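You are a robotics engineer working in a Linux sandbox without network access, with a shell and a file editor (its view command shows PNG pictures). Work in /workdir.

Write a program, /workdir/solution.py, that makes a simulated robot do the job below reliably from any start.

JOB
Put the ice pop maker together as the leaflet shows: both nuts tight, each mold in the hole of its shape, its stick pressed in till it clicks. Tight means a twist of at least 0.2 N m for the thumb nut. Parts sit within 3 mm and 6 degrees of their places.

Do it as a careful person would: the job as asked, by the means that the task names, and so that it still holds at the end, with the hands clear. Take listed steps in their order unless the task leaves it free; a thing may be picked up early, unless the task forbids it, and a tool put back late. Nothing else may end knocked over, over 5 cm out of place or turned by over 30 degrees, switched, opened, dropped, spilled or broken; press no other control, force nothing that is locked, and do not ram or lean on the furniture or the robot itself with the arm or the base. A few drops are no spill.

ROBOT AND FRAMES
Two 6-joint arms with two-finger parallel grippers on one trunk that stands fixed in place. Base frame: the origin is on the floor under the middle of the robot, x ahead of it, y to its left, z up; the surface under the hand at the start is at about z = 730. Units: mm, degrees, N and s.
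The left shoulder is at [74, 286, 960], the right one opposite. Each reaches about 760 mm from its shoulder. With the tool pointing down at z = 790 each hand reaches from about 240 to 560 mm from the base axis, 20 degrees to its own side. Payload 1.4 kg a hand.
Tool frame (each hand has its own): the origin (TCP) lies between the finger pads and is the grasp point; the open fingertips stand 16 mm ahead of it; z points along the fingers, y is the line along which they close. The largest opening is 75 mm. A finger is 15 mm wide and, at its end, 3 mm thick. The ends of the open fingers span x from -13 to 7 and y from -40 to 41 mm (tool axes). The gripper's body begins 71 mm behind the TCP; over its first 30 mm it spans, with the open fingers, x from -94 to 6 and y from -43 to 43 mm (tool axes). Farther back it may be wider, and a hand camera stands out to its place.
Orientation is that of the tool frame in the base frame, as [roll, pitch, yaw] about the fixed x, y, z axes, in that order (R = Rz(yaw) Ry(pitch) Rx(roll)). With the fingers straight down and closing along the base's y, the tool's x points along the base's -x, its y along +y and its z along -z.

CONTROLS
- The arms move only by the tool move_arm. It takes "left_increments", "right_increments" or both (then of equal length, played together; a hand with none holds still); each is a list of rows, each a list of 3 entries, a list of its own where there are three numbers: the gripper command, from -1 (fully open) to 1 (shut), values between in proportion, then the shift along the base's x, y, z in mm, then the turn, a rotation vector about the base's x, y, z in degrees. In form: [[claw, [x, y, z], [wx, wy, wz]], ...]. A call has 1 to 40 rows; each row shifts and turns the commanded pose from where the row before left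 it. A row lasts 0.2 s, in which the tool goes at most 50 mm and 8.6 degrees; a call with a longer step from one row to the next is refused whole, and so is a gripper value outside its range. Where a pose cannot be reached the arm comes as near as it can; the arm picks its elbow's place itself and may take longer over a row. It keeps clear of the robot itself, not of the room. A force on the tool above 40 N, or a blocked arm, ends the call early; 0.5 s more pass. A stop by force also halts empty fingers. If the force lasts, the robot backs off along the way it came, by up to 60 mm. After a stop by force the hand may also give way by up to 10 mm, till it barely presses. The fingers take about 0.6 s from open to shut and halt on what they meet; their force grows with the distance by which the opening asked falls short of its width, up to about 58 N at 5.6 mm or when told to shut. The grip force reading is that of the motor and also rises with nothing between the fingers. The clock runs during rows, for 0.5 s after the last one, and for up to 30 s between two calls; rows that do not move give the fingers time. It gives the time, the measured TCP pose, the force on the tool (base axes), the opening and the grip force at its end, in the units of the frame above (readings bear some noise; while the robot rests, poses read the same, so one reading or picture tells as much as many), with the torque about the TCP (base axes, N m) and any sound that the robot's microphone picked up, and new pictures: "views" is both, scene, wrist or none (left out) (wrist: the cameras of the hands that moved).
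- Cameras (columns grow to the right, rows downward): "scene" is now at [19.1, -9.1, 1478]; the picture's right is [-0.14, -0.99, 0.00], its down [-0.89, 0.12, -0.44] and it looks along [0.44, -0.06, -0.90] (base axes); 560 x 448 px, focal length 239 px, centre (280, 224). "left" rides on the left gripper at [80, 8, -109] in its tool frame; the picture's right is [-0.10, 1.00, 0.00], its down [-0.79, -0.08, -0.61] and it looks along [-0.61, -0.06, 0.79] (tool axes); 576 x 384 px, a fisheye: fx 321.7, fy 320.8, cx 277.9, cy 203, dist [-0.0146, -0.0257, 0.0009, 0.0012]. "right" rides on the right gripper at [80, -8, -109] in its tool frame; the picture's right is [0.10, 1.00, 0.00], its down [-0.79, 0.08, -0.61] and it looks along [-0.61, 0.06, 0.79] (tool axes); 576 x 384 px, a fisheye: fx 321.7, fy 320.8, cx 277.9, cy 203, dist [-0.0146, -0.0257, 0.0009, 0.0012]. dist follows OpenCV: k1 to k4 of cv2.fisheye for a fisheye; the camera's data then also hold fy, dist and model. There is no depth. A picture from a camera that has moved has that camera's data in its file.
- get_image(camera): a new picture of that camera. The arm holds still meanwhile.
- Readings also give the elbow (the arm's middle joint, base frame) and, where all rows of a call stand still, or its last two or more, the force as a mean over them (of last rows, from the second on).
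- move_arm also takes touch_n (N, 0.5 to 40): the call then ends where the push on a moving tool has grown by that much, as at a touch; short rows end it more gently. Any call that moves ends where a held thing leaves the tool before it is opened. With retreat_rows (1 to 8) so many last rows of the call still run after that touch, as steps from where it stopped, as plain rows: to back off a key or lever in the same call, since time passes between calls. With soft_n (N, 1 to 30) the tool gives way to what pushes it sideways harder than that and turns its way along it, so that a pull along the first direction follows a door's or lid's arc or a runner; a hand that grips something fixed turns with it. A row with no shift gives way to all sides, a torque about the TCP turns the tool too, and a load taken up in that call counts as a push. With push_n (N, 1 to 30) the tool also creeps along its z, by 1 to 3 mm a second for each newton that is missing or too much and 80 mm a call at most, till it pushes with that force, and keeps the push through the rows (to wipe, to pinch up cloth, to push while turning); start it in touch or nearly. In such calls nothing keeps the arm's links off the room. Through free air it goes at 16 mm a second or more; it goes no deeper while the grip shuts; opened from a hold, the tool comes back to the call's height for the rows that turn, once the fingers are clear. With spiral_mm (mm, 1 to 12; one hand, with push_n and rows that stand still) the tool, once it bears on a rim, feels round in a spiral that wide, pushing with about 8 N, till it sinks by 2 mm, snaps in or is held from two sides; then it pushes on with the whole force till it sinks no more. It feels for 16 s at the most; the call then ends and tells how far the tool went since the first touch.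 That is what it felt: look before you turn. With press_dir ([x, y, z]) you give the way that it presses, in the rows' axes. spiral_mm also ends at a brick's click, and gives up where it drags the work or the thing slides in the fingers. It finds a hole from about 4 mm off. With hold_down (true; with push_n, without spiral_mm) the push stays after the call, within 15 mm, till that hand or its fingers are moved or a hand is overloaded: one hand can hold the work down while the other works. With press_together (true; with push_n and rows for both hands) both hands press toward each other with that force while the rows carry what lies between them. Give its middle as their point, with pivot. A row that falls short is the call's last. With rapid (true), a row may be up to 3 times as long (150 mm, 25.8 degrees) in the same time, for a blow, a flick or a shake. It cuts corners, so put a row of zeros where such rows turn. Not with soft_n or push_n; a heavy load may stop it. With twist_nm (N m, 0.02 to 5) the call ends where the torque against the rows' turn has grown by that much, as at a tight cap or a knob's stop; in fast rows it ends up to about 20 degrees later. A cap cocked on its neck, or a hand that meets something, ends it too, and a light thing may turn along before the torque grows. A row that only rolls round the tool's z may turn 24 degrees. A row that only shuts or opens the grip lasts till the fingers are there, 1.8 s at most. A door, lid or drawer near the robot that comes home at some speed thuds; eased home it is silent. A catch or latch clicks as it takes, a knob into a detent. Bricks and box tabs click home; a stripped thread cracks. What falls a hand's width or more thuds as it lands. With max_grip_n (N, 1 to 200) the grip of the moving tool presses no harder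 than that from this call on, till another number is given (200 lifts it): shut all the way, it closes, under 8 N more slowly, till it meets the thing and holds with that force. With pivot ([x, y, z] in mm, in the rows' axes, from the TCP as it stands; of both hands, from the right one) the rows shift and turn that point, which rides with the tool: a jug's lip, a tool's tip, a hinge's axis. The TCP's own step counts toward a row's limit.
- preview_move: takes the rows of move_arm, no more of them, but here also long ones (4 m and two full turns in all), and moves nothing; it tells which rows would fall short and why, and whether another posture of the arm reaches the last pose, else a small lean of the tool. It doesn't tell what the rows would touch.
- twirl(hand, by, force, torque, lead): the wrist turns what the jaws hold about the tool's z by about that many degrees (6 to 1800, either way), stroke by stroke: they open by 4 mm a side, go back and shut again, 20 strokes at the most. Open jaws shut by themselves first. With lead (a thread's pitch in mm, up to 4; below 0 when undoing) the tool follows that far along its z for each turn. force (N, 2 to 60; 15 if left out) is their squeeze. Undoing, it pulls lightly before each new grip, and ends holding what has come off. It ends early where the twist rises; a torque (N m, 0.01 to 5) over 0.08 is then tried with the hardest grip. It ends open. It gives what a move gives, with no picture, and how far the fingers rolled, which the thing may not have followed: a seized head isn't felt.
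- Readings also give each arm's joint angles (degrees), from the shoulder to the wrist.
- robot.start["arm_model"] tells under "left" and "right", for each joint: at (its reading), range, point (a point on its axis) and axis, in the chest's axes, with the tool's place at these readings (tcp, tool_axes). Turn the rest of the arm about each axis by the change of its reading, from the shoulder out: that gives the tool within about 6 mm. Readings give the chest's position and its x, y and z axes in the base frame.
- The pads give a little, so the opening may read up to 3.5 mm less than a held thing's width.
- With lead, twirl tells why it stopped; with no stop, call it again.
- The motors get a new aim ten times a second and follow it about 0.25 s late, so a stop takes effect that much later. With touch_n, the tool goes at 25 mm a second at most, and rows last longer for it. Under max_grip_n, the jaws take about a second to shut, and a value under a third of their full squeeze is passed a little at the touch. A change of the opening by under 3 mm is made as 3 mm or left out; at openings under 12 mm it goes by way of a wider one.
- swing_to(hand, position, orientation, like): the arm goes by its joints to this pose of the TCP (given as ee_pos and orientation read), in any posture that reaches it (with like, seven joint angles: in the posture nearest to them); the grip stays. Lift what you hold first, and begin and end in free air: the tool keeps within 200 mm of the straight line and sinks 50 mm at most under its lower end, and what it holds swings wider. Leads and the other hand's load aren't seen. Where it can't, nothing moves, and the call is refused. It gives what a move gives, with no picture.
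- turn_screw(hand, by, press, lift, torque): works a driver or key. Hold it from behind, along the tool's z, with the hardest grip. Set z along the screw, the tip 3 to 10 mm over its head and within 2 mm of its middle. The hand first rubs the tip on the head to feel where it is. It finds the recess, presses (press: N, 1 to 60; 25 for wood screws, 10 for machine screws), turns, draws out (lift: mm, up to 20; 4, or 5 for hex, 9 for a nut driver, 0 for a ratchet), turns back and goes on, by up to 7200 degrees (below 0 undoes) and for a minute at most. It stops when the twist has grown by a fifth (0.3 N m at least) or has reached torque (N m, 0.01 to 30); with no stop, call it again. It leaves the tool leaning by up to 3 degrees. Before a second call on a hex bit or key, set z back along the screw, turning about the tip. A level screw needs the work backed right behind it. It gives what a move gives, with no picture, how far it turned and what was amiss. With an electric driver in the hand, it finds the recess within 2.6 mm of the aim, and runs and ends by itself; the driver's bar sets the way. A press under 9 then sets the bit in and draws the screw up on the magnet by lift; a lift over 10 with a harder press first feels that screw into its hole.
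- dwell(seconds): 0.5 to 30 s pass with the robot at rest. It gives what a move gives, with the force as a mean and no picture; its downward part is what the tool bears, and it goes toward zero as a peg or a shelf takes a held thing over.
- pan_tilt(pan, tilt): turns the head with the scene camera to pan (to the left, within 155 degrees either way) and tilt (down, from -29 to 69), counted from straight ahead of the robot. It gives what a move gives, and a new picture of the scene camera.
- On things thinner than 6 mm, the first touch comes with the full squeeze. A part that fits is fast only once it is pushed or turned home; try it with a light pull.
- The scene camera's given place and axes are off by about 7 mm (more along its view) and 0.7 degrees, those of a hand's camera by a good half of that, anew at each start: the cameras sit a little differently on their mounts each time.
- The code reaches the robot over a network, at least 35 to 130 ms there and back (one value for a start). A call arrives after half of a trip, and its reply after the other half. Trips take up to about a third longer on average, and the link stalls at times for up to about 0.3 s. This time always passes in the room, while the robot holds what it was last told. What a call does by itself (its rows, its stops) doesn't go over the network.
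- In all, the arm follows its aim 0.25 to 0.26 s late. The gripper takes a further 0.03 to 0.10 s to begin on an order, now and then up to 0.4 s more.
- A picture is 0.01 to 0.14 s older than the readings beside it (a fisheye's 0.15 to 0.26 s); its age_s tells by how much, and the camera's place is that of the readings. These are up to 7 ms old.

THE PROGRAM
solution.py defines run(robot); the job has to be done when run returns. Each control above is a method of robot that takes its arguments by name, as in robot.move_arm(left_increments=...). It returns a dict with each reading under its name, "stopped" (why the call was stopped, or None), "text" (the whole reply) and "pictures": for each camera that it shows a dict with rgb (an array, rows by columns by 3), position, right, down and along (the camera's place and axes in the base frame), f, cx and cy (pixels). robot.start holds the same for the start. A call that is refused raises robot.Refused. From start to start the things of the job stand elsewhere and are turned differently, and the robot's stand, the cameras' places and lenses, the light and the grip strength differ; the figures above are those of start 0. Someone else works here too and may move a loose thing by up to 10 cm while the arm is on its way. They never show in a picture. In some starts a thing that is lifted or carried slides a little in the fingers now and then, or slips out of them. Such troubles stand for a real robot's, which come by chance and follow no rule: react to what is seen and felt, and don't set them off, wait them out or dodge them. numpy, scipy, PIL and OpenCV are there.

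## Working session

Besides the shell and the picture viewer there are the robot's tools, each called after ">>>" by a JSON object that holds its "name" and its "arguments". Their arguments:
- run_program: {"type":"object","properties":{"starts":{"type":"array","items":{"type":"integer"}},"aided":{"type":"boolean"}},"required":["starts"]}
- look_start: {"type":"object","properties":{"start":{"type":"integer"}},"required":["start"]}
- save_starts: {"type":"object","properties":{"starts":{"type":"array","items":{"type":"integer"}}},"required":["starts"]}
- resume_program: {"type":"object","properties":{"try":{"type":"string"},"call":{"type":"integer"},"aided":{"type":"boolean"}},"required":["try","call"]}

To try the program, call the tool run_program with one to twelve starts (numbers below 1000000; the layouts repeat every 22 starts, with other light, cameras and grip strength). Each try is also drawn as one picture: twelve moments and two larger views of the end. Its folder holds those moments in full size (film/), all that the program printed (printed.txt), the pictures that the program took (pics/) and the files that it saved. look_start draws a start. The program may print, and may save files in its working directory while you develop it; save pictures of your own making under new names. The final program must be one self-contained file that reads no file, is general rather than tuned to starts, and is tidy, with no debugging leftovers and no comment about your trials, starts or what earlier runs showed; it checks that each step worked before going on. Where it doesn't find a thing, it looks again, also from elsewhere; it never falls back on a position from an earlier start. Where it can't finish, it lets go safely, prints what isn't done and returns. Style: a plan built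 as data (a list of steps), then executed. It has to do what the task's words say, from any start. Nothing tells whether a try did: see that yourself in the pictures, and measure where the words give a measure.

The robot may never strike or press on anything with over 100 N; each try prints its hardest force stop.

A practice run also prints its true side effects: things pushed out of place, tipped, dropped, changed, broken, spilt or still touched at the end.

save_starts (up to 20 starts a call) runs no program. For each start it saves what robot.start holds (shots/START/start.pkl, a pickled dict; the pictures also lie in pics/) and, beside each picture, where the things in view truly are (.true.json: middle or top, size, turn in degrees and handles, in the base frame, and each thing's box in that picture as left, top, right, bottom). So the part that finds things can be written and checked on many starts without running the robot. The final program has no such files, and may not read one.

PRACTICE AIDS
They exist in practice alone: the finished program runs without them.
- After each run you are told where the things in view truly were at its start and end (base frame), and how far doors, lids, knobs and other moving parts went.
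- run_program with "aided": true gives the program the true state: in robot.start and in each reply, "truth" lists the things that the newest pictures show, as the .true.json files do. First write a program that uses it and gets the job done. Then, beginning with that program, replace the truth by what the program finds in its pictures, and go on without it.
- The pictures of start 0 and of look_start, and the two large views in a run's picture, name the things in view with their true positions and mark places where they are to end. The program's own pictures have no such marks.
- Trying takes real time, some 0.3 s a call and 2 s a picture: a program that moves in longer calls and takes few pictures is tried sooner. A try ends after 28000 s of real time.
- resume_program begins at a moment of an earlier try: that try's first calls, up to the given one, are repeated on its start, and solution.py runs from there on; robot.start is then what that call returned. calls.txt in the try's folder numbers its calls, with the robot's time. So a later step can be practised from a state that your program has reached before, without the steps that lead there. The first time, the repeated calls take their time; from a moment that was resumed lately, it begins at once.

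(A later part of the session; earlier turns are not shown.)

```bash
cd /workdir/dev; export OMP_NUM_THREADS=1 OPENBLAS_NUM_THREADS=1; python3 t97.py 047_start212 137-311 stand base | cut -c1-260; cat sh.py; sed -n 1,147p ../src/b_shapes.py | grep -n -i -A6 "stand\|socket" | head -80; grep -n -i "stand\|socket" ../src/b_things.py
```

```text
137  stand [ 1.1  4.7 -0.9] y-0.1 0.83/53 | stand [ 1.1  4.4 -0.8] y0.0 0.85/41 | base [1.  4.6 0.6] y-0.2 0.87/156 |
139  stand [ 1.1  4.7 -0.9] y-0.1 0.80/65 | stand [ 1.5  4.4 -0.8] y-0.1 0.75/55 |
150  stand [ 1.1  4.7 -0.9] y-0.2 0.77/55 | stand* [ 0.9  4.4 -0. ] y0.1 0.54/56 |
152  stand* [0.5 5.  2.1] y-0.1 0.62/42 | base [0.7 4.4 0.6] y-0.1 0.81/150 |
162  stand* [-1.2  4.2  2. ] y-1.1 0.61/44 | base [0.  3.9 1. ] y0.3 0.82/145 |
174  stand* [-1.5  3.8  3.4] y-0.7 0.58/46 | base [-0.3  3.8  1.5] y0.4 0.82/142 |
188  stand* [-1.8  3.3  3.4] y-0.6 0.61/54 | base [-0.8  3.7  1.8] y0.3 0.84/151 |
209  stand* [-2.7  3.6  3.6] y-0.6 0.63/55 | base [-1.4  3.5  2.2] y0.3 0.84/155 |
220  stand* [-6.9  2.9  7. ] y-0.9 0.63/60 | base [-1.1  3.6  2.1] y0.4 0.81/142 |
237  stand* [-3.7  1.2  5.1] y-2.3 0.92/10 | base [1.  4.4 1.2] y-0.3 0.93/305 |
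239  stand* [-2.1  2.7  2.6] y-1.5 0.51/44 | base [0.9 4.4 0.9] y-0.2 0.90/295 |
247  stand* [-2.6  1.7  2.1] y-0.4 0.24/45 | base [0.9 4.3 0.9] y-0.2 0.91/165 |
249  stand* [-3.4 -1.5  0.3] y-0.6 0.29/53 | base [0.8 4.3 0.9] y-0.2 0.86/151 |
251  stand* [ -3.  -14.    1.8] y8.7 0.39/40 | base [0.9 4.3 0.9] y-0.2 0.92/131 |
255  stand [ 1.1  4.7 -0.9] y-0.2 0.83/19 | stand* [ 11.1 -10.7  -7. ] y-2.0 0.83/65 | base [0.9 4.3 0.8] y-0.2 0.91/191 |
257  stand* [ 11.2 -10.9  -6.8] y-1.9 0.00/0 | base [0.9 4.3 0.8] y-0.2 0.89/211 |
265  stand* [12.6 -3.8 -8.5] y-0.9 0.59/6 | base [0.9 4.3 0.8] y-0.3 0.91/255 |
267  stand* [10.   4.8  9.7] y-0.9 0.54/28 | base [0.9 4.2 0.7] y-0.2 0.70/155 |
287  stand* [6. 5. 2.] y-1.4 0.67/24 | base [1.8 3.8 0.5] y0.5 0.77/155 |
307  stand [4.2 4.9 1.5] y-0.4 0.64/53 | base [0.9 4.4 0.8] y0.3 0.81/173 |
309  stand [ 2.6  5.4 -1.7] y-0.4 0.81/77 | base [0.8 4.4 0.8] y0.4 0.76/127 |
311  stand [ 1.2  4.6 -1. ] y-0.2 0.62/24 | stand [ 1.2  4.7 -1. ] y-0.0 0.82/59 | base [0.8 4.7 0.4] y0.2 0.85/228 |
# sh.py RUN scale [raw] calls... -> v/a.png
from vw import *
run,sc=sys.argv[1],float(sys.argv[2]);L=log(run);ims=[];args=sys.argv[3:];raw='raw' in args;crop=None;cols=None
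for a in args:
    if a=='raw': continue
    if a[0]=='c': x0,y0,x1,y1=map(int,a[1:].split(','));crop=(576-x1,384-y1,576-x0,384-y0);continue
    if a[0]=='n': cols=int(a[1:]);continue
    for n in ([n for n in L if L[n]['pictures'] and int(a.split('-')[0])<=n<=int(a.split('-')[-1])]):
        if os.path.exists(f'{folder(run)}/w/{n}.pkl'):
            w,pics=seen(run,n,L)
        else: w=World(L[n]);pics=[w.picture(h,decoded(p)) for h,p in L[n]['pictures'].items()]
        if raw: w.bodies=[]
        for c in pics:
            im=overlay(w,c,sc,crop)[:int(384*sc)].copy();cv2.putText(im,f'{n}{c.name[0]}',(5,20),0,.7,(0,255,255),2);ims.append(im)
cv2.imwrite('/workdir/v/a.png',grid(ims,cols or max(1,min(len(ims),1750//ims[0].shape[1]))))
26:    """Points along the segment from a to b, and the share of a step that each stands for."""
27-    count = max(1, round(norm(b - a) / step))
28-    return a + (b - a) * ((np.arange(count) + 0.5) / count)[:, None], norm(b - a) / count / step
29-
30-
31-def scattered(points, count):
32-    """The indices of so many points that lie far from each other."""
--
104:        """Points spread evenly over the outside, their normals, and the area that each stands for."""
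105-        area = sum(solid.hull.area for solid in self.solids) / count / 12
106-        points, normals = map(np.vstack, zip(*(solid.skin(round(solid.hull.area / area)) for solid in self.solids)))
107-        outside = (self.distance(points + 0.2 * normals, 1) > 0) & (self.distance(points, 1) < 0.1)
108-        points, normals = points[outside], normals[outside]
109-        chosen = scattered(np.c_[points, 3 * normals], count)
110-        return points[chosen], normals[chosen], area * len(points) / count
7:STUD_X, SOCKET_FLOOR, SOCKET_TOP, STAND_TOP, STUD_TOP, PLATE_TOP = 118.0, 20.0, 35.0, 71.0, 88.0, 5.0
45:    sockets = [(x, 0) for x in (STUD_X, -STUD_X)]
46:    return Shape("sky", [np.vstack(body)] + [slab(21, 65, 22.5, SOCKET_TOP, 0, at) for at in sockets],
47:                 rims=[ring(14, 58, 0, SOCKET_TOP, at) for at in sockets])
67:    "stand": Shape("white", [slab(12.1, 56, 0, STAND_TOP), slab(5, 5, STAND_TOP, STUD_TOP, 2.5)]),
```

```bash
cd /workdir/dev; export OMP_NUM_THREADS=1 OPENBLAS_NUM_THREADS=1; python3 sh.py 047_start58 1.5 n2 142 144 161 208; cat ../src/g_rig.py
```

```text
# ------------------------------------------------------------------ moving and looking

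LENS = np.array([80.0, 0, -109])
SIGHT = rot(Y, -20) @ Z
PARKED = np.array([-58.0, -8, 92, 82, 90, 0])
# By so many degrees a joint comes to rest short of its aim, while so much of its former lag is lost.
FRICTION, FADING = np.array([0.17, 0.35, 0.27, 0.24, 0.2, 0.16]), np.array([0.4, 0.5, 0.55, 0.2, 0.1, 0.1])


class Failure(Exception):
    """Something did not work out; the step that it belongs to is begun again."""


class NoWay(Failure):
    """An arm has stayed where it was, for want of a free way."""


def in_sight(world, T, points, without=()):
    """Which points the camera of a hand at pose T would show."""
    x, y, z = (apply(invert(T), points) - LENS).T
    seen = (z > 0) & (-x > 0.1 * z) & (-x < 0.62 * z) & (abs(y) < 0.8 * z)
    eye = apply(T, LENS)
    for body in world.bodies:
        i = np.flatnonzero(seen & (body not in without))
        seen[i] = depth_of(body.shape, body.T, eye, unit(points[i] - eye)) > norm(points[i] - eye) - 3
    return seen


class Rig:
    """The robot, with the estimate that its readings and pictures feed."""

    def __init__(self, robot):
        self.robot, self.reply = robot, robot.start
        self.forget()
        self.aims = {hand: arm.reading for hand, arm in self.arms.items()}
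        self.openings = {hand: FULL_OPEN for hand in HANDS}
        self.trips = {hand: 9 for hand in HANDS}

    def forget(self):
        self.world = World(self.reply)
        self.arms, self.looks = self.world.arms, {hand: 0 for hand in HANDS}

    def call(self, name, **options):
        try:
            self.reply = getattr(self.robot, name)(**options)
        except self.robot.Refused as refusal:
            raise Failure(f"a call was refused: {refusal}") from None
        self.world.read(self.reply)
        if any(sound in str(self.reply.get("heard")) for sound in ("snap", "click")):
            for stick, arm in itertools.product(self.world.all("stick"), self.arms.values()):
                stick.clicked |= norm(apply(stick.T, 80 * Z) - arm.T[:3, 3]) < 35
        return self.reply

    def check_loads(self):
        """Fails if the fingers that held a thing have shut on nothing."""
        for arm in self.arms.values():
            body = arm.load
            if body and arm.opening < min(arm.span / 2, 4):
                self.world.put(body, shifted(body.T, (TABLE + 20 - body.centre[2]) * Z), np.ones(6))
                body.doubted = True
                raise Failure(f"the {body.kind} has slipped out of the {arm.hand} hand")

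    def row(self, hand, A, B):
        shift, rotation = gap(A, B)
        return [float(np.clip(1 - 2 * self.openings[hand] / FULL_OPEN, -1, 1)), shift.tolist(), rotation.tolist()]

    def play(self, hand, aims, **options):
        """Aims a hand's motors at some poses in turn; tells whether they went through all of them."""
        for first in range(0, len(aims), 40):
            part = aims[first:first + 40]
            rows = [self.row(hand, A, B) for A, B in zip([self.aims[hand]] + part, part)]
            reply = self.call("move_arm", **{hand + "_increments": rows}, **options)
            through = not reply["stopped"] and not any("out of reach" in key for key in reply)
            self.aims[hand] = part[-1] if through else self.arms[hand].reading
            self.trips[hand] *= through
            self.check_loads()
            if not through:
                return False
        return True

    def aim_for(self, hand, T):
        """Where to aim the motors for the tool to go from where it is to the true pose T."""
        arm = self.arms[hand]
        goal, lag = joints(hand, arm.reading_for(T))[0], joints(hand, self.aims[hand])[0] - arm.q
        moving = 1 - np.exp(-abs(goal - arm.q) / 0.3)
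        return links(hand, goal + lag + moving * (FRICTION * np.sign(goal - arm.q) - FADING * lag))[0]

    def strain(self, hand):
        """How far below the tool its motors are aimed."""
        return self.arms[hand].reading[2, 3] - self.aims[hand][2, 3]

    def steer(self, hand, corners, mm, degrees, rest=1, **options):
        """Aims the motors along straight lines through some poses, by so much a row at most."""
        corners = [self.aims[hand], *corners]
        aims = [T for A, B in zip(corners, corners[1:]) for T in between(A, B, mm, degrees)]
        return self.play(hand, aims + aims[-1:] * rest, **options)

    def follow(self, hand, poses, degrees, **options):
        """Moves the tool through true poses that lie close together."""
        return self.steer(hand, [self.aim_for(hand, T) for T in poses], 20, degrees, **options)

    def slide(self, hand, T, pace=12, rest=1):
        """Moves the tool straight to T, by at most pace mm a row."""
        return self.steer(hand, [self.aim_for(hand, T)], pace, min(pace / 2, 6), rest)

    def settle(self, hand, T, mm=0.5, degrees=0.4, tries=4):
        """Takes out what the soft joints have left of the way to T."""
        for _ in range(tries):
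            shift, rotation = gap(self.arms[hand].T, T)
            if norm(shift) < mm and norm(rotation) < degrees:
                break
            self.slide(hand, T)

    def relax(self, hand):
        """Aims the motors at where the tool is, so that it presses on nothing."""
        self.steer(hand, [self.arms[hand].reading], 12, 6, 0)

    def travel(self, hand, T, alone=True):
        """Takes the tool to T by a free way, as a rule after the other arm has made room."""
        arm = self.arms[hand]
        if alone:
            self.park(OTHER[hand])
        route = Space(self.world, hand).route(T) if arm.solve(T)[1] > 0 else None
        if route is None:
            raise NoWay(f"the {hand} hand finds no free way")
        route[0], route[-1] = (joints(hand, each)[0] for each in (self.aims[hand], arm.reading_for(T)))
        aims = []
        for a, b in zip(route, route[1:]):
            count = strides(hand, a, b) + 2
            times = np.linspace(0, 1, 200)
            speeds = np.cumsum(np.minimum(np.minimum(times, 1 - times) * count / 2, 1) + 0.01)
            shares = np.interp(np.linspace(0, 1, math.ceil(count) + 1), times, speeds - speeds[0])[1:]
            aims += list(links(hand, a + (b - a) * (shares / shares[-1])[:, None])[0])
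        if not self.steer(hand, aims, 49, 8.5, 0) and (self.reply["stopped"] or norm(gap(arm.T, T)[0]) > 15):
            raise Failure(f"the {hand} arm was stopped on its way: {self.reply['stopped']}")
        # A stop leaves the motors' aim unknown; it is where the tool comes to rest, on average, after a free trip.
        self.trips[hand] += 1
        aim = self.aims[hand]
        self.aims[hand] = twist(np.concatenate(gap(aim, arm.reading)) / self.trips[hand], aim[:3, 3]) @ aim

    def park(self, hand):
        arm = self.arms[hand]
        if abs(arm.q - PARKED).max() > 5:
            self.travel(hand, arm.nearly(PARKED), alone=False)

    def open_to(self, hand, opening, **options):
        self.openings[hand] = min(opening, FULL_OPEN)
        self.play(hand, [self.aims[hand]] * 2, **options)

    def snap(self, hand):
        """A picture of a hand's camera, once the arm is at rest."""
        self.play(hand, [self.aims[hand]], views="wrist")
        return self.world.picture(hand, self.reply["pictures"][hand])

    def look(self, hand, wary=False):
        """Takes a picture and refines the estimate by it; wary, if what the hand holds has likely slid."""
        world, arm, pictures = self.world, self.arms[hand], [self.snap(hand)]
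        self.looks[hand] += 1
        if arm.load:
            world.slip(arm.load)
        world.fit(pictures, with_fingers=self.looks[hand] < 5)
        if arm.load and arm.load.support < 0.5:
            world.slip(arm.load, 5)
            world.fit(pictures, [arm.load])
        if arm.load and (wary or arm.load.support < 0.5 or arm.load.evidence > 60):
            world.refit(pictures, arm.load, 1.2)
        world.watch(pictures)
        return pictures

    def overview(self):
        """A picture of the head camera with both arms out of its way, and empty hands open for further looks."""
        for hand in HANDS:
            self.park(hand)
            if not self.arms[hand].load:
                self.open_to(hand, FULL_OPEN)
        return self.world.picture("scene", self.call("pan_tilt", pan=0, tilt=60)["pictures"]["scene"])

    def viewpoints(self, hand, targets, near, flattest, count=140):
        """Free poses, at random, from which a hand's camera looks at one of the targets."""
        arm, tries = self.arms[hand], 40 * count
        R = rot(Z, CHANCE.uniform(0, 360, tries)) @ rot(Y, CHANCE.uniform(0, 90, tries))
        R = R @ rot(Z, CHANCE.uniform(0, 360, tries)) @ DOWN
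        sight, targets = R @ SIGHT, targets[CHANCE.integers(len(targets), size=tries)]
        poses = pose(R, targets - sight * CHANCE.uniform(near, 380, (tries, 1)) - R @ LENS)
        slope = np.arccos(-sight[:, 2]) / RAD
        poses = poses[(arm.solve(poses)[1] > 6) & (slope < flattest)][:3 * count]
        if len(poses):
            load = arm.load and (arm.load.shape, arm.load.grip)
            poses = poses[Space(self.world, hand).room(poses, load=load) > 24]
        return poses[:count]

    def scan(self, hand, points, most, earlier=(), near=220, flattest=60):
        """Takes pictures until each of the points was seen from several sides, or so many are taken."""
        arm, pictures = self.arms[hand], []
        self.park(OTHER[hand])
        poses = self.viewpoints(hand, points, near, flattest)
        if not len(poses):
            return pictures
        to_eyes = apply(poses, LENS)[:, None] - points
        worth = np.array([in_sight(self.world, T, points) for T in poses]) * np.minimum(290 / norm(to_eyes), 1) ** 2

        def discount(T):
            to_eye = apply(T, LENS) - points
            apart = np.arccos((unit(to_eyes) * unit(to_eye)).sum(-1).clip(-1, 1)) / RAD
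            worth[:] *= 1 - in_sight(self.world, T, points) * (norm(to_eye) < 420) * (1 - 0.5 * ramp(apart, 10, 45))

        for picture in earlier:
            if picture.name in HANDS:
                discount(picture.tool)
        for _ in range(most + 2):
            if len(pictures) == most or worth.sum(1).max() < 0.02 * len(points):
                break
            best = (worth.sum(1) / (1 + 0.002 * abs(arm.solve(poses)[0] - arm.q).max(1))).argmax()
            worth[best] = 0
            with contextlib.suppress(NoWay):
                self.travel(hand, poses[best])
                pictures += self.look(hand)
                discount(poses[best])
        return pictures
```

View /workdir/v/a.png

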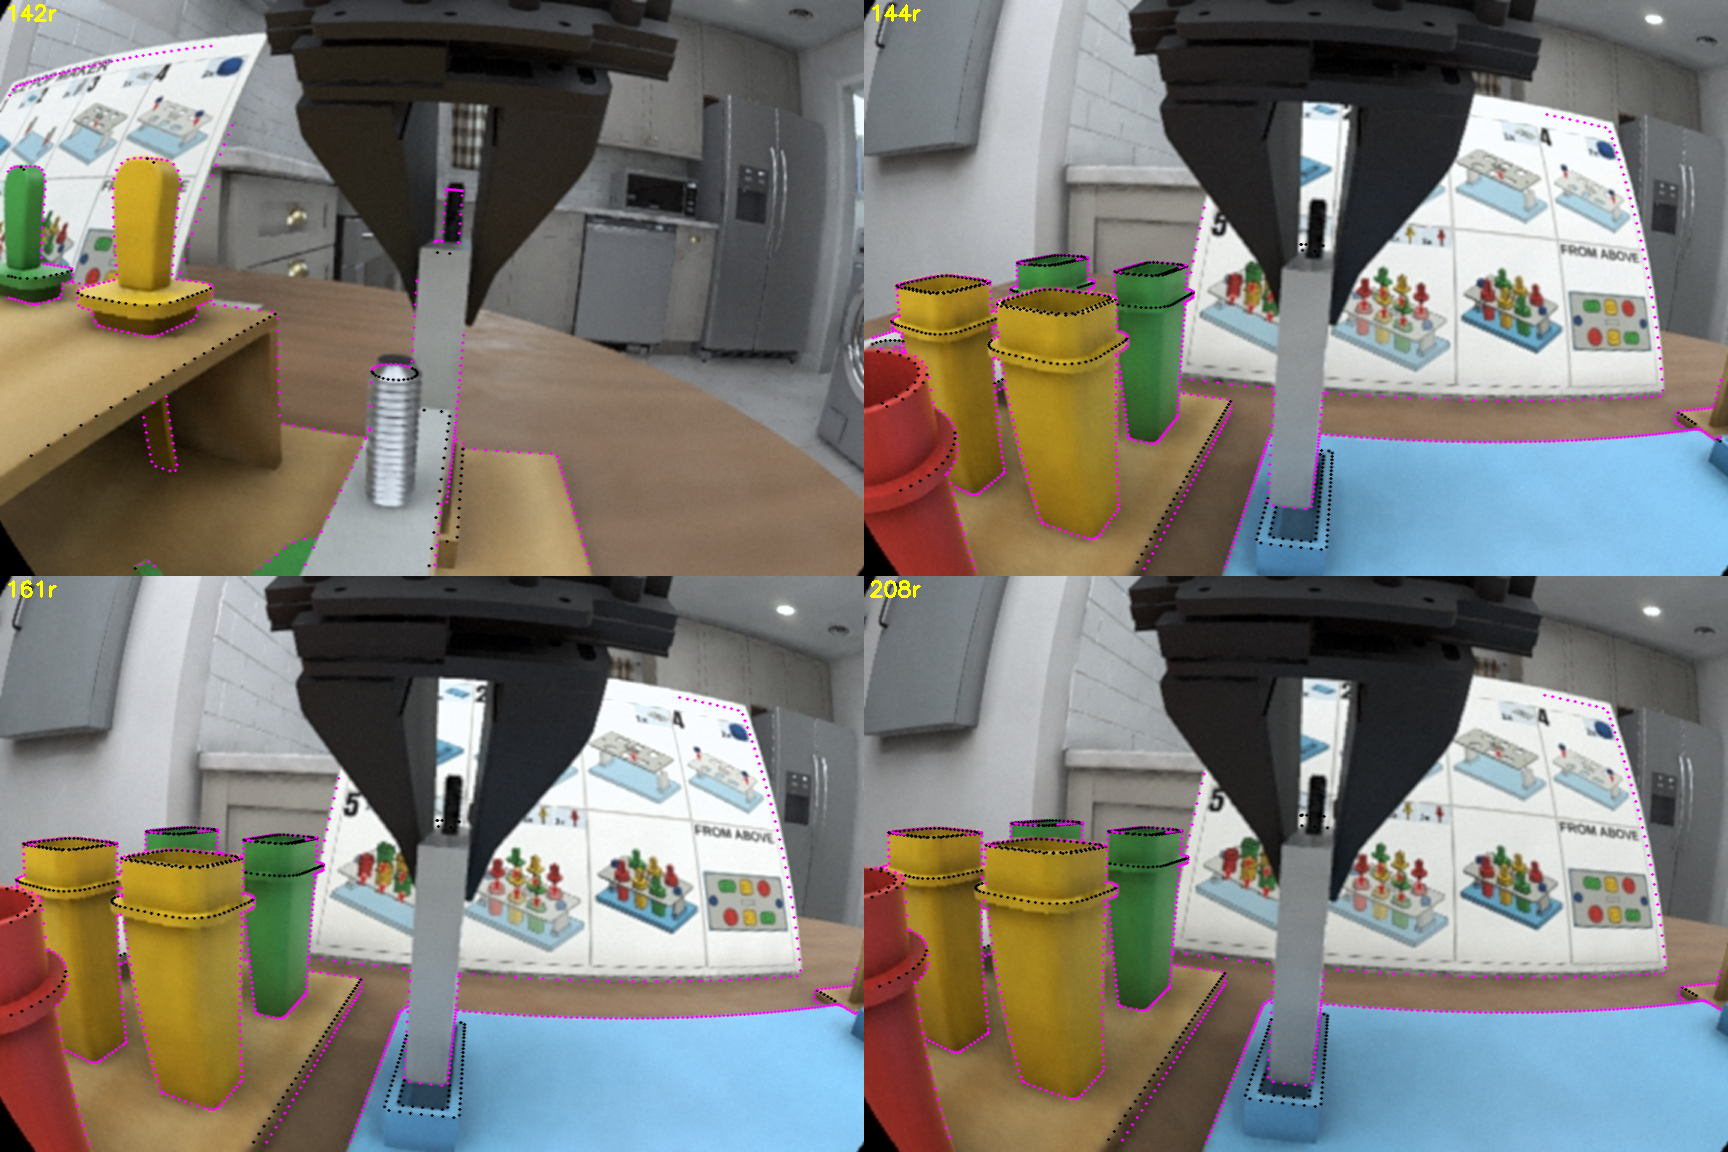

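```bash
cd /workdir/dev; cat hooks.py; cat xall.py; ls x*.py | tr '\n' ' '; cat x20.py; cat build.py
```

```text
# ---- development hooks (not part of the final program)
import pickle as _pickle, time as _time, io as _io, os as _os, traceback as _tb
np.set_printoptions(precision=2,suppress=True,linewidth=170)
_NAMED={**{'S:'+k:v for k,v in SHAPES.items()}}
class _P(_pickle.Pickler):
    def persistent_id(s,o):
        if isinstance(o,type) and globals().get(o.__name__) is o and o.__module__==World.__module__: return 'C:'+o.__name__
        if isinstance(o,Shape): return [k for k,v in _NAMED.items() if v is o][0]
        if isinstance(o,_Robot): return 'R'
    def reducer_override(s,o):
        t=type(o)
        if globals().get(t.__name__) is t and t.__module__==World.__module__ and not isinstance(o,(Shape,tuple)):
            return object.__new__,(t,),o.__dict__
        return NotImplemented
class _U(_pickle.Unpickler):
    def persistent_load(s,k): return None if k=='R' else globals()[k[2:]] if k[0]=='C' else _NAMED[k]
def _dump(o,f):
    d=o.__dict__.get('done') if isinstance(o,Job) else None
    if d: o.done=[PLAN.index(x) for x in d]
    _P(open(f,'wb')).dump(o)
    if d: o.done=d
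def _load(f):
    o=_U(open(f,'rb')).load()
    if isinstance(o,Job): o.done=[PLAN[i] for i in o.done]
    for w in (o,getattr(o,'world',0),o[0] if isinstance(o,tuple) else 0):
        for b in getattr(w,'bodies',()): b.__dict__.setdefault('clicked',False);b.__dict__.setdefault('goal',None);b.__dict__.setdefault('alarms',0)
    return o
class _Robot:
    def __init__(s,r,n=0):
        s.r=r;s.start=r.start;s.Refused=r.Refused;s.n=n;s.f=open('log.pkl','wb');s.put('start',{},r.start);s.t=0
    def put(s,name,k,o):
        o=dict(o);o['pictures']={c:dict(p,rgb=cv2.imencode('.png',p['rgb'])[1]) for c,p in (o.get('pictures') or {}).items()}
        _pickle.dump((s.n,name,k,o),s.f);s.f.flush()
    def __getattr__(s,name):
        def f(**k):
            o=getattr(s.r,name)(**k);s.n+=1;s.put(name,k,o);s.t=o.get('time',s.t)
            if o.get('stopped'): print(f'  [{s.n}] stopped:',o['stopped'])
            if o.get('heard'): print(f'  [{s.n}] heard:',o['heard'],[o.get(h+'_wrist_force') for h in HANDS if h+'_increments' in k])
            for key in o:
                if 'out of reach' in key: print(f'  [{s.n}]',key,o[key])
            return o
        return f
def brief(b): return f'{b.kind} {b.centre.round(1)} z{b.T[:3,2].round(2)} x{b.T[:3,0].round(2)} sup {b.support:.2f}/{b.evidence:.0f}'
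def overlay(w,c,sc=1.5,crop=None):
    im=cv2.resize(c.rgb[...,::-1].clip(0,255).astype(np.uint8),None,fx=sc,fy=sc,interpolation=cv2.INTER_CUBIC)
    for b in w.bodies:
        e=Edges(c,b.shape,b.T,[(o.shape,o.T) for o in w.bodies if o is not b])
        for u,k in zip((c.pixels(apply(b.T,b.shape.points[e.index]))+.5)*sc-.5,e.by_colour): cv2.circle(im,tuple((u*16).astype(int).tolist()),14,(255,0,255) if k else (0,0,0),-1,cv2.LINE_AA,4)
    if crop is not None: im=im[int(crop[1]*sc):int(crop[3]*sc),int(crop[0]*sc):int(crop[2]*sc)]
    return im[::-1,::-1].copy() if c.name!='scene' else im
_look=Rig.look
def _look2(self,hand,wary=False):
    _os.makedirs('w',exist_ok=True)
    pic=self.snap(hand);_dump((self.world,{}),f'w/{self.robot.n}_before.pkl')
    self.snap=lambda h:pic
    try: r=_look(self,hand,wary)
    finally: del self.snap
    _dump(self.world,f'w/{self.robot.n}.pkl')
    low=[f'{b.kind} {b.support:.2f}/{b.evidence:.0f}{"?" if b.doubted else ""}' for b in self.world.bodies if b.doubted or b.support<.35 and b.evidence>(25 if b.kind in PARTS else 150)]
    if low: print(f'  [{self.robot.n}] low',low)
    return r
Rig.look=_look2
def _tilt(T): return round(math.degrees(math.acos(np.clip(-T[2,2],-1,1))))
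def _trace(cls,name,before=None,after=None):
    f=getattr(cls,name)
    def g(s,*a,**k):
        if before: print(f'  [{s.robot.n}] {name}',before(s,*a,**k))
        r=f(s,*a,**k)
        if after: print(f'  [{s.robot.n}] {name} ->',after(s,r,*a,**k))
        return r
    setattr(cls,name,g)
def _hold(b,h): return f'{b.kind} at {b.centre.round()} {h.hand} w{h.width:.0f} z{apply(h.T,PAD)[2]:.0f} t{_tilt(b.T@h.T)} c{h.cost:.1f}{" askew" if h.askew else ""} exit {h.exit and np.round(h.exit[-1])}'
_trace(Job,'pinch',lambda s,b,h:_hold(b,h),lambda s,r,b,h:f'opening {s.arms[h.hand].opening}')
_trace(Job,'take',None,lambda s,r,b,h:f'sup {b.support:.2f}/{b.evidence:.0f} off plan {np.concatenate(gap(invert(h.T),b.grip)).round(1)}')
_trace(Job,'hand_over',lambda s,b,l:apply(l.T,b.shape.centre).round(),lambda s,r,b,l:f'sup {b.support:.2f}/{b.evidence:.0f} off plan {np.concatenate(gap(invert(l.next.T),b.grip)).round(1)}')
_trace(Job,'put_down',lambda s,b,T:f'{b.kind} {T[:3,3].round()} {T[:3,2].round(1)}',lambda s,r,b,T:brief(b))
_trace(Job,'insert',lambda s,b,seat,T:f't{_tilt(seat.parent.T@T@invert(b.grip))}',lambda s,r,b,seat,T:np.round(misfit(b,seat),1))
_trace(Job,'set_in',None,lambda s,r,b,seat,T:f'{np.round(misfit(b,seat),1)} sup {b.support:.2f}/{b.evidence:.0f}')
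_trace(Job,'feel_for',None,lambda s,r,b,z:f'{b.centre[2]-z:.1f} {s.reply[b.arm.hand+"_wrist_force"]}')
_trace(Job,'drive',None,lambda s,r,b,h,d,f:f'{b.kind} depth {d:.0f} force {r:.0f} clicked {b.clicked}')
_trace(Job,'wedge_on',lambda s,b,seat:np.round(misfit(b,seat),1),lambda s,r,b,seat:np.round(misfit(b,seat),1))
_trace(Job,'nudge',lambda s,b,h:_hold(b,h))
_trace(Job,'lay_aside',lambda s,b:brief(b))
_trace(Job,'find_again',lambda s,b:brief(b))
_trace(Job,'adopt',None,lambda s,r,*a:brief(r)+(f' bore {r.bore:.1f}' if r.kind=='nut' else ''))
_trace(Job,'drag',lambda s,b,k,by,*a:by,lambda s,r,b,*a:brief(b))
_trace(Job,'pressing',None,lambda s,r,b,si,f:f'{r[0]} t{_tilt(b.T@r[1])} w{r[2]}')
_trace(Job,'press_home',None,lambda s,r,b,seat:f'{np.round(misfit(b,seat),1)}')
_trace(Job,'tighten',lambda s,h,st,p:f'sweep {len(p)}',lambda s,r,*a:r)
_attempt=Job.attempt
def _attempt2(s,step,count):
    checkpoint(s,f'{describe(step)} #{count}');r=_attempt(s,step,count)
    if not r: s.fails=s.__dict__.get('fails',0)+1
    if s.__dict__.get('fails',0)>MAXFAILS: raise RuntimeError('too many failures')
    return r
Job.attempt=_attempt2
MAXFAILS=14
def carry_on(job,stop=99):
    left=job.execute([s for s in PLAN if s.stage<=stop])
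    if left: job.finish()
    checkpoint(job,'end');say('left',[describe(s) for s in left][:3],'fails',job.__dict__.get('fails',0),'t',job.robot.t)
def checkpoint(job,tag=''):
    _os.makedirs('w',exist_ok=True);_dump(job,f'w/job{job.robot.n}.pkl');print(f'== [{job.robot.n}] t={job.robot.t} cpu={_time.process_time():.0f} {tag}')
def resumed(robot,folder,n):
    job=_load(f'/workdir/runs/{folder}/w/job{n}.pkl');job.robot=_Robot(robot,n);return job
def rep(job,h,tag=''):
    o=job.reply;a=job.arms[h];s,r=gap(a.reading,job.aims[h])
    print(f'[{job.robot.n}]',tag,h,'T',a.T[:3,3],'lag',s,r,'F',o[h+'_wrist_force'],o[h+'_torque'],'w',o[h+'_gripper_width'],o[h+'_grip_force'])
import sys as _sys
def quiet():
    _sys.stdout=open('out.txt','w',buffering=1)
def say(*a): print(*a);print(*a,file=_sys.__stdout__ if False else _OUT)
_OUT=_sys.stdout
def guarded(f):
    def run(robot):
        global _OUT
        _OUT=_sys.stdout;quiet()
        try: f(robot)
        except Exception: print(_tb.format_exc());say(_tb.format_exc()[-200:])
        finally: _sys.stdout=_OUT
    return run
def _loud(name):
    f=getattr(Job,name)
    def g(s,*a,**k):
        try: return f(s,*a,**k)
        except Failure: raise
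        except Exception: print(_tb.format_exc());raise
    setattr(Job,name,g)
for _n in 'survey draw_near stand_up place screw plug put_back inspect withdraw lay_aside review'.split(): _loud(_n)
_wo=Planner.way_out
def _wo2(s):
    r=_wo(s);print('  [0] way_out',r and (len(r),np.round(r[-1])));return r
Planner.way_out=_wo2
_trace(Job,'study',lambda s,b,p:brief(b))
@guarded
def run(robot):
    carry_on(Job(_Robot(robot)))
x1.py x2.py x20.py x21.py x22.py x23.py x24.py x3.py x33.py x4.py x5.py x6.py x7.py xall.py xlib.py @guarded
def run(robot):
    job=resumed(robot,'021_start0',617);w=job.world
    seat=seat_of(w,'flat stick','far')
    body,T=job.fetch(job.spares('flat stick'),seat);hand=body.arm.hand;arm=body.arm
    over=lambda h: shifted(seat.parent.T@T,h*Z)
    job.travel(hand,over(CAP+14)@invert(body.grip))
    job.check_hold(body);job.line_up(body,over(CAP+3),1.5);job.lower(hand,10);job.line_up(body,over(46),2)
    job.check_hold(body);job.line_up(body,over(43),1.0,CAP)
    checkpoint(job,'over')
    plate=w.one('plate');inward=-plate.T[:3,1]*np.sign(apply(invert(plate.T),body.centre)[1])
    start,z0=job.aims[hand],arm.reading[2,3];force=0
    for k in range(30):
        z=arm.reading[2,3]
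        now=shifted(start,(z-z0-4)*Z)
        job.steer(hand,[links(hand,straining(hand,now,force*unit(0.15*inward-Z)))[0]],5,2,1)
        rep(job,hand,f'F{force} gone {z0-arm.reading[2,3]:.1f}')
        step=z-arm.reading[2,3]
        force=max(force+(1.5 if step<2 else 0 if step<5 else -1.5),0)
        w.jolt(arm);w.shake(1);job.look(hand)
        R=invert(seat.parent.T)@body.T
        print('   tip',R[:3,3].round(1),'cap',apply(R,CAP*Z).round(1),'plate',plate.T[:3,2].round(3),'mold',seat.parent.T[:3,2].round(3),'grip',body.grip[:3,3].round(1))
        if R[2,3]<MOLD_TOP-CAP+2 or force>22: break
    job.steer(hand,[shifted(start,(arm.reading[2,3]-z0)*Z)],10,5)
    job.let_go(hand);w.shake(2);w.loosen([body],np.full(6,2.));job.look(hand);print(misfit(body,seat))
    body.home='far'
    job.press_home(body,seat)
import glob,sys
src='\n\n'.join(open(f).read() for f in sorted(glob.glob('/workdir/src/*.py')))
if len(sys.argv)>1: src+='\n\n'+open('/workdir/dev/hooks.py').read()+'\n\n'+open(sys.argv[1]).read()
open('/workdir/solution.py','w').write(src)
```

```bash
cd /workdir; cat src/n_job.py; cat src/o_run.py; cat src/f_space.py
```

```text
# ------------------------------------------------------------------ the job

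# Steps of one stage may be taken in any order; a stage begins when the one before it is done.
Step = collections.namedtuple("Step", "stage action kind where", defaults=["", ""])
PLAN = [
    Step(0, "survey"),
    Step(1, "draw_near", "base"),
    Step(2, "stand_up", "sticks"),
    *[Step(3, "place", "stand", where) for where in ("left", "right")],
    Step(4, "place", "plate", "top"),
    *[Step(5, "screw", "nut", where) for where in ("right", "left")],
    *[Step(6, "place", form + " mold", where) for where in ("far", "near") for form in FORMS],
    *[Step(7, "plug", form + " stick", where) for where in ("far", "near") for form in FORMS],
    Step(8, "put_back", "rack"),
    Step(9, "inspect"),
]
ATTEMPTS, WITHIN_REACH = 18, 440.0


class Job(Fitter):
    """The actions of the plan, and its execution."""

    done = ()

    def pull_for(self, base):
        """The shift that brings the base's sockets to where a hand reaches down on them, and the one that needs it."""
        farthest_pull = min(self.world.table[0, 0] + 70 - base.T[0, 3], 0)
        shifts = block(np.arange(0, farthest_pull - 1, -10), (0, -15, 15, 30, 45), (0,))
        sockets = apply(base.T, block((STUD_X, -STUD_X), (0,), (0,))) + shifts[:, None]
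        beyond = np.min([norm((sockets - foot)[..., :2]) for foot in ARM_FOOT.values()], 0) - WITHIN_REACH
        beyond = np.maximum(beyond, sockets[..., 0] - WITHIN_REACH).clip(0)
        rooms = np.array([sliding_room(self.world, base, by) for by in shifts])
        costs = 4 * beyond.max(1) + norm(shifts * (0.5, 1, 0)) + 8 * (min(rooms[0], 20) - rooms).clip(0)
        best = costs.argmin() if costs[0] - costs.min() > 35 else 0
        return shifts[best], sockets[0, beyond[0].argmax()]

    def draw_near(self, kind, _):
        base = self.world.one(kind)
        for _ in range(3):
            by, socket = self.pull_for(base)
            if not by.any():
                break
            self.drag(base, socket, by)

    def stand_up(self, *_):
        """Stands those sticks in the rack that would be hard to get at once the assembly is in the way."""
        world = self.world
        for stick in [stick for stick in world.all("stick") if stick.arm or stick.T[2, 2] < 0.9]:
            if not stick.arm:
                gone = [body for body in world.bodies if body.kind in COUNTS]
                assembly = world.add("assembly", world.one("base").T, np.zeros(6))
                later = Planner(world, stick, without=gone).least_cost()
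                world.remove(assembly)
                if later < 6 + 2 * self.whim or later < Planner(world, stick).least_cost() + 1.5:
                    continue
            for seat in rack_seats(world)[:3]:
                if Planner(world, stick, self.whim).leg(seat):
                    self.set_in(stick, seat, self.fetch([stick], seat)[1])
                    break

    def occupant(self, kind, where):
        """The part that is in a place, if there is one."""
        bodies = self.world.all(kind)
        if all(body.home != where for body in bodies):
            with contextlib.suppress(Failure):
                seat = seat_of(self.world, kind, where)
                for body in [body for body in bodies if not body.home and not body.arm and sits(body, seat)][:1]:
                    body.home = where
        return next((body for body in bodies if body.home == where), None)

    def spares(self, kind):
        bodies = [body for body in self.world.all(kind) if not body.home]
        if not bodies:
            raise Failure(f"no {kind} is found")
        return bodies

    def place(self, kind, where):
        if kind.split()[0] in FORMS and not any(arm.load for arm in self.arms.values()):
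            self.straighten()
        seat, body = seat_of(self.world, kind, where), self.occupant(kind, where)
        if not body:
            body, T = self.fetch(self.spares(kind), seat)
            self.set_in(body, seat, T)
            body.home = where
        return body, seat

    def screw(self, kind, where):
        seat, nut = seat_of(self.world, kind, where), self.occupant(kind, where)
        if nut:
            hand = max(HANDS, key=lambda hand: len(sweep(self.world, hand, seat.parent)))
        else:
            nut, _ = self.fetch(self.spares(kind), seat)
            hand = nut.arm.hand
            self.start_nut(nut, seat)
            nut.home = where
        torque = self.screw_down(nut, seat, hand)
        print(f"The {where} nut is tight, with {torque:.2f} N m.")

    def plug(self, kind, where):
        stick, seat = self.place(kind, where)
        if not stick.clicked and seat.force and misfit(stick, seat)[1] > CAP - PLUG:
            self.wedge_on(stick, seat)
        if not stick.clicked:
            self.press_home(stick, seat)
        print(f"The {where} {kind}", "has clicked." if stick.clicked else "is pressed home.")

    def put_back(self, kind, _):
        """Slides the rack back to its place, if it was drawn nearer."""
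        rack = self.world.one(kind)
        for _ in range(3):
            if not self.rack_place or norm(self.rack_place - rack.T[:3, 3]) < 20:
                return
            self.drag(rack, rack.centre, (self.rack_place - rack.T[:3, 3]) * (1, 1, 0), self.cargo(rack))
        raise Failure("the rack does not go back to its place")

    def inspect(self, *_):
        """Looks the assembly over from both sides, and makes sure that every part is still in its place."""
        world = self.world
        world.shake()
        points = apply(world.one("plate").T, block(np.linspace(-120, 120, 7), (-43, 43), (25,)))
        for hand in HANDS:
            self.scan(hand, points, 2, flattest=70)
        self.expect_no_surprise()
        self.straighten()
        for body in world.built():
            if body.kind.split()[0] in FORMS and not sits(body, seat_of(world, body.kind, body.home), 1.5):
                body.home = None
                raise Failure(f"a {body.kind} has come out of its place")
        for hand in HANDS:
            self.park(hand)

    def recover(self, keep):
        """Gets the hands clear, puts down what they hold unless it is to be kept, and looks round."""
        for _ in range(4):
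            try:
                for hand in HANDS:
                    self.withdraw(hand)
                for body in [arm.load for arm in self.arms.values() if arm.load]:
                    if body.doubted or not keep:
                        with contextlib.suppress(Failure):
                            self.review()
                        self.lay_aside(body)
                if self.done:
                    self.review()
                return
            except Exception as failure:
                print("While recovering:", failure)

    def attempt(self, step, count):
        """Tries a step; tells whether it worked."""
        self.whim = min(0.5 * count, 3)
        try:
            getattr(self, step.action)(step.kind, step.where)
            return True
        except Exception as failure:
            print(f"{describe(step)}, attempt {count + 1}: {failure}")
            self.recover(keep=count % 3 < 2 and count + 1 < ATTEMPTS)
            return False

    def execute(self, plan):
        """Takes the steps stage by stage, a failed one again after the others; gives those that are not done."""
        counts, step = collections.Counter(), None
        while True:
            self.done = [each for each in self.done if not each.where or self.occupant(each.kind, each.where)]
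            left = [each for each in plan if each not in self.done]
            ready = [each for each in left if each.stage == left[0].stage and counts[each] < ATTEMPTS]
            if not ready:
                return left
            if step not in ready or not any(arm.load for arm in self.arms.values()):
                step = min(ready, key=lambda each: counts[each] // 2)
            if self.attempt(step, counts[step]):
                self.done.append(step)
            counts[step] += 1

    def finish(self):
        self.recover(keep=False)
        with contextlib.suppress(Failure):
            self.put_back("rack", "")
        for hand in HANDS:
            with contextlib.suppress(Failure):
                self.park(hand)


def describe(step):
    return " ".join(word for word in (step.action.replace("_", " "), step.where, step.kind) if word)
def run(robot):
    job = Job(robot)
    left = job.execute(PLAN)
    if left:
        job.finish()
        print("Not done:", "; ".join(describe(step) for step in left))
    else:
        print("The ice pop maker is assembled.")
# ------------------------------------------------------------------ room to move

ROOMY = 30.0


def distances(shape, points, within):
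    """The least distance from a shape for each row of points."""
    return shape.distance(points.reshape(-1, 3), within).reshape(len(points), -1).min(1)


def separation(a, b, relative):
    """The distance of shape a, at each of its poses in b's frame, from shape b; ROOMY at most."""
    return np.concatenate([np.minimum(distances(b, apply(batch, a.probes), ROOMY),
                                      distances(a, apply(invert(batch), b.probes), ROOMY))
                           for batch in np.array_split(relative, 1 + len(relative) // 300)])


def hand_pieces(opening):
    """The pieces of a hand: shape, pose in the tool's frame, and the extra room that each is given."""
    fingers = [(FINGERS[side], pose(at=np.multiply.outer(opening, Y) * side / 2), 0) for side in (1, -1)]
    return fingers + [(PALM, np.eye(4), 3), (CAMERA, np.eye(4), 3)]


def hand_room(poses, openings, things):
    """The room between a hand at each of some poses and some shapes, each with its pose."""
    return np.min([separation(piece, shape, invert(T) @ poses @ local) - extra
                   for piece, local, extra in hand_pieces(openings) for shape, T in things], 0)


class Space:
    """What stands in the way of one arm. The other arm counts unless it is to make way."""

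    def __init__(self, world, hand, without=(), alone=False):
        self.arm, self.balls, self.floor, self.edge = world.arms[hand], np.zeros((0, 3)), world.floor, world.table[0, 0]
        self.things = [(MAST, np.eye(4))] + [
            (body.shape, body.T) for body in world.bodies
            if body not in without and body.arm is not self.arm and not (alone and body.arm)]
        if not alone:
            other = world.arms[OTHER[hand]]
            self.add_arm(other, other.T, other.opening)

    def add_arm(self, arm, T, opening):
        self.things += [(shape, T @ local) for shape, local, _ in hand_pieces(opening)]
        self.balls = arm.balls(arm.solve(T)[0])
        return self

    def near(self, centres, radius):
        """The things that balls of that radius may come near, each with the indices of those balls."""
        for shape, T in self.things:
            local = (centres - T[:3, 3]) @ T[:3, :3]
            which = np.flatnonzero(norm(local - local.clip(shape.low, shape.high)) < radius + ROOMY)
            if len(which):
                yield shape, T, which, local[which]

    def piece_room(self, piece, poses):
        """The room that a shape has at each of some poses."""
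        room = np.minimum((poses[:, 2, :3] @ piece.probes.T).min(1) + poses[:, 2, 3] - self.floor, ROOMY)
        for shape, T, which, _ in self.near(apply(poses, piece.centre), piece.radius):
            room[which] = np.minimum(room[which], separation(piece, shape, invert(T) @ poses[which]))
        return room

    def room(self, poses, opening=None, load=None):
        """The room that the arm has with its tool at each of some poses. load is a shape and its grip."""
        arm, poses = self.arm, np.asarray(poses)
        pieces = hand_pieces(arm.opening if opening is None else opening) + ([(*load, 0)] if load else [])
        q = arm.solve(poses)[0]
        balls, close = arm.balls(q), np.flatnonzero(poses[:, 0, 3] < 330)
        others = np.concatenate([balls[:, :UPPER_BALLS], np.tile(self.balls, (len(poses), 1, 1))], 1)
        room = np.full(len(poses), ROOMY)
        for piece, local, extra in pieces:
            own = poses @ local
            to_arms = distances(piece, apply(invert(own), others), ARM_BALL + ROOMY) - ARM_BALL
            room = np.minimum(room, np.minimum(self.piece_room(piece, own) - extra, to_arms))
            if len(close):  # The arm's controller keeps clear of the platform by the readings, not by the truth.
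                own = (links(arm.hand, q)[0] @ local)[close]
                room[close] = np.minimum(room[close], separation(piece, SHAPES["platform"], own) - 2 - extra)
        moving = balls[:, 4:]
        centres, ball_room = moving.reshape(-1, 3), moving[..., 2].ravel() - self.floor
        for shape, _, which, local in self.near(centres, ARM_BALL):
            ball_room[which] = np.minimum(ball_room[which], shape.distance(local, ARM_BALL + ROOMY))
        if len(self.balls):
            ball_room = np.minimum(ball_room, cdist(centres, self.balls).min(1) - ARM_BALL)
        return np.minimum(room, ball_room.reshape(len(poses), -1).min(1) - ARM_BALL)

    def way(self, corners, load, wanted):
        """Whether the arm is free on straight lines between joint angles; near the ends it needs less room."""
        q = np.vstack([corners[:1]] + [np.linspace(a, b, 2 + int(strides(self.arm.hand, a, b) * 2.5))[1:]
                                       for a, b in zip(corners, corners[1:])])
        poses = self.arm.nearly(q)
        room = self.room(poses, load=load)
        gone = np.r_[0, np.cumsum(norm(np.diff(poses[:, :3, 3], axis=0)))]
        needed = np.minimum(np.minimum(room[0] - 1.5 + 0.1 * gone, room[-1] - 1.5 + 0.1 * (gone[-1] - gone)), wanted)
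        return (room >= needed).all()

    def toil(self, route):
        """The cost of a route by its length and, lest a load fall far, by its height and the table's edge."""
        hand = self.arm.hand
        lengths = np.array([strides(hand, a, b) for a, b in zip(route, route[1:])])
        if not self.arm.load:
            return lengths.sum()
        x, _, z = links(hand, np.linspace(route[:-1], route[1:], 5))[0][..., :3, 3].T
        bounce = 50 + 0.6 * (z - TABLE)
        return lengths @ (1 + (self.edge + bounce - x).clip(0).mean(1) / 40) + z.max() / 20

    def route(self, T, wanted=20):
        """Joint angles through which the tool gets to T without touching anything, or None."""
        arm = self.arm
        load = arm.load and (arm.load.shape, arm.load.grip)
        goal = arm.solve(T)[0]
        if self.way(np.array([arm.q, goal]), load, wanted):
            return [arm.q, goal]
        count, routes = 200, []
        ends = np.array([arm.T, T])
        rise = CHANCE.uniform(0, 1, (count, 1)) * np.maximum(1030 - ends[:, 2, 3], 90)
        back = CHANCE.uniform(0, 1, (count, 2, 1)) ** 2 * 120 * ends[:, :3, 2]
        aside = CHANCE.normal(size=(count, 2, 3)) * CHANCE.choice((0, 0, 45), (count, 2, 1)) * (1, 1, 0)
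        vias, slack = arm.solve(pose(ends[:, :3, :3], ends[:, :3, 3] + rise[..., None] * Z - back + aside))
        for k, (first, second) in enumerate(vias):
            if slack[k].min() > 0:
                routes.append([arm.q, first, second, goal])
            middle = (arm.q + goal) / 2 + CHANCE.normal(size=6) * (25, 25, 25, 30, 25, 15) * CHANCE.uniform(0.2, 1.2)
            if arm.solve(arm.nearly(middle))[1] > 3 and (abs(arm.solve(arm.nearly(middle))[0] - middle) < 1).all():
                routes += [[arm.q, middle, goal]] + [[arm.q, first, middle, second, goal]] * int(slack[k].min() > 0)
        routes.sort(key=self.toil)
        inner = np.vstack([route[1:-1] for route in routes])
        rooms = np.split(self.room(arm.nearly(inner), load=load), np.cumsum([len(route) - 2 for route in routes]))
        for route, room in zip(routes, rooms):
            if room.min() >= wanted and self.way(np.array(route), load, wanted):
                return route
        return self.route(T, wanted / 2) if wanted > 6 else None


def strides(hand, a, b):
    """How many rows of a call the way between two sets of joint angles takes at an easy pace."""
    poses = links(hand, np.linspace(a, b, 5))[0]
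    cosines = ((poses[1:, :3, :3] * poses[:-1, :3, :3]).sum((1, 2)) - 1) / 2
    return max(norm(np.diff(poses[:, :3, 3], axis=0)).max() / 9, np.arccos(cosines.clip(-1, 1)).max() / RAD / 1.8)
```

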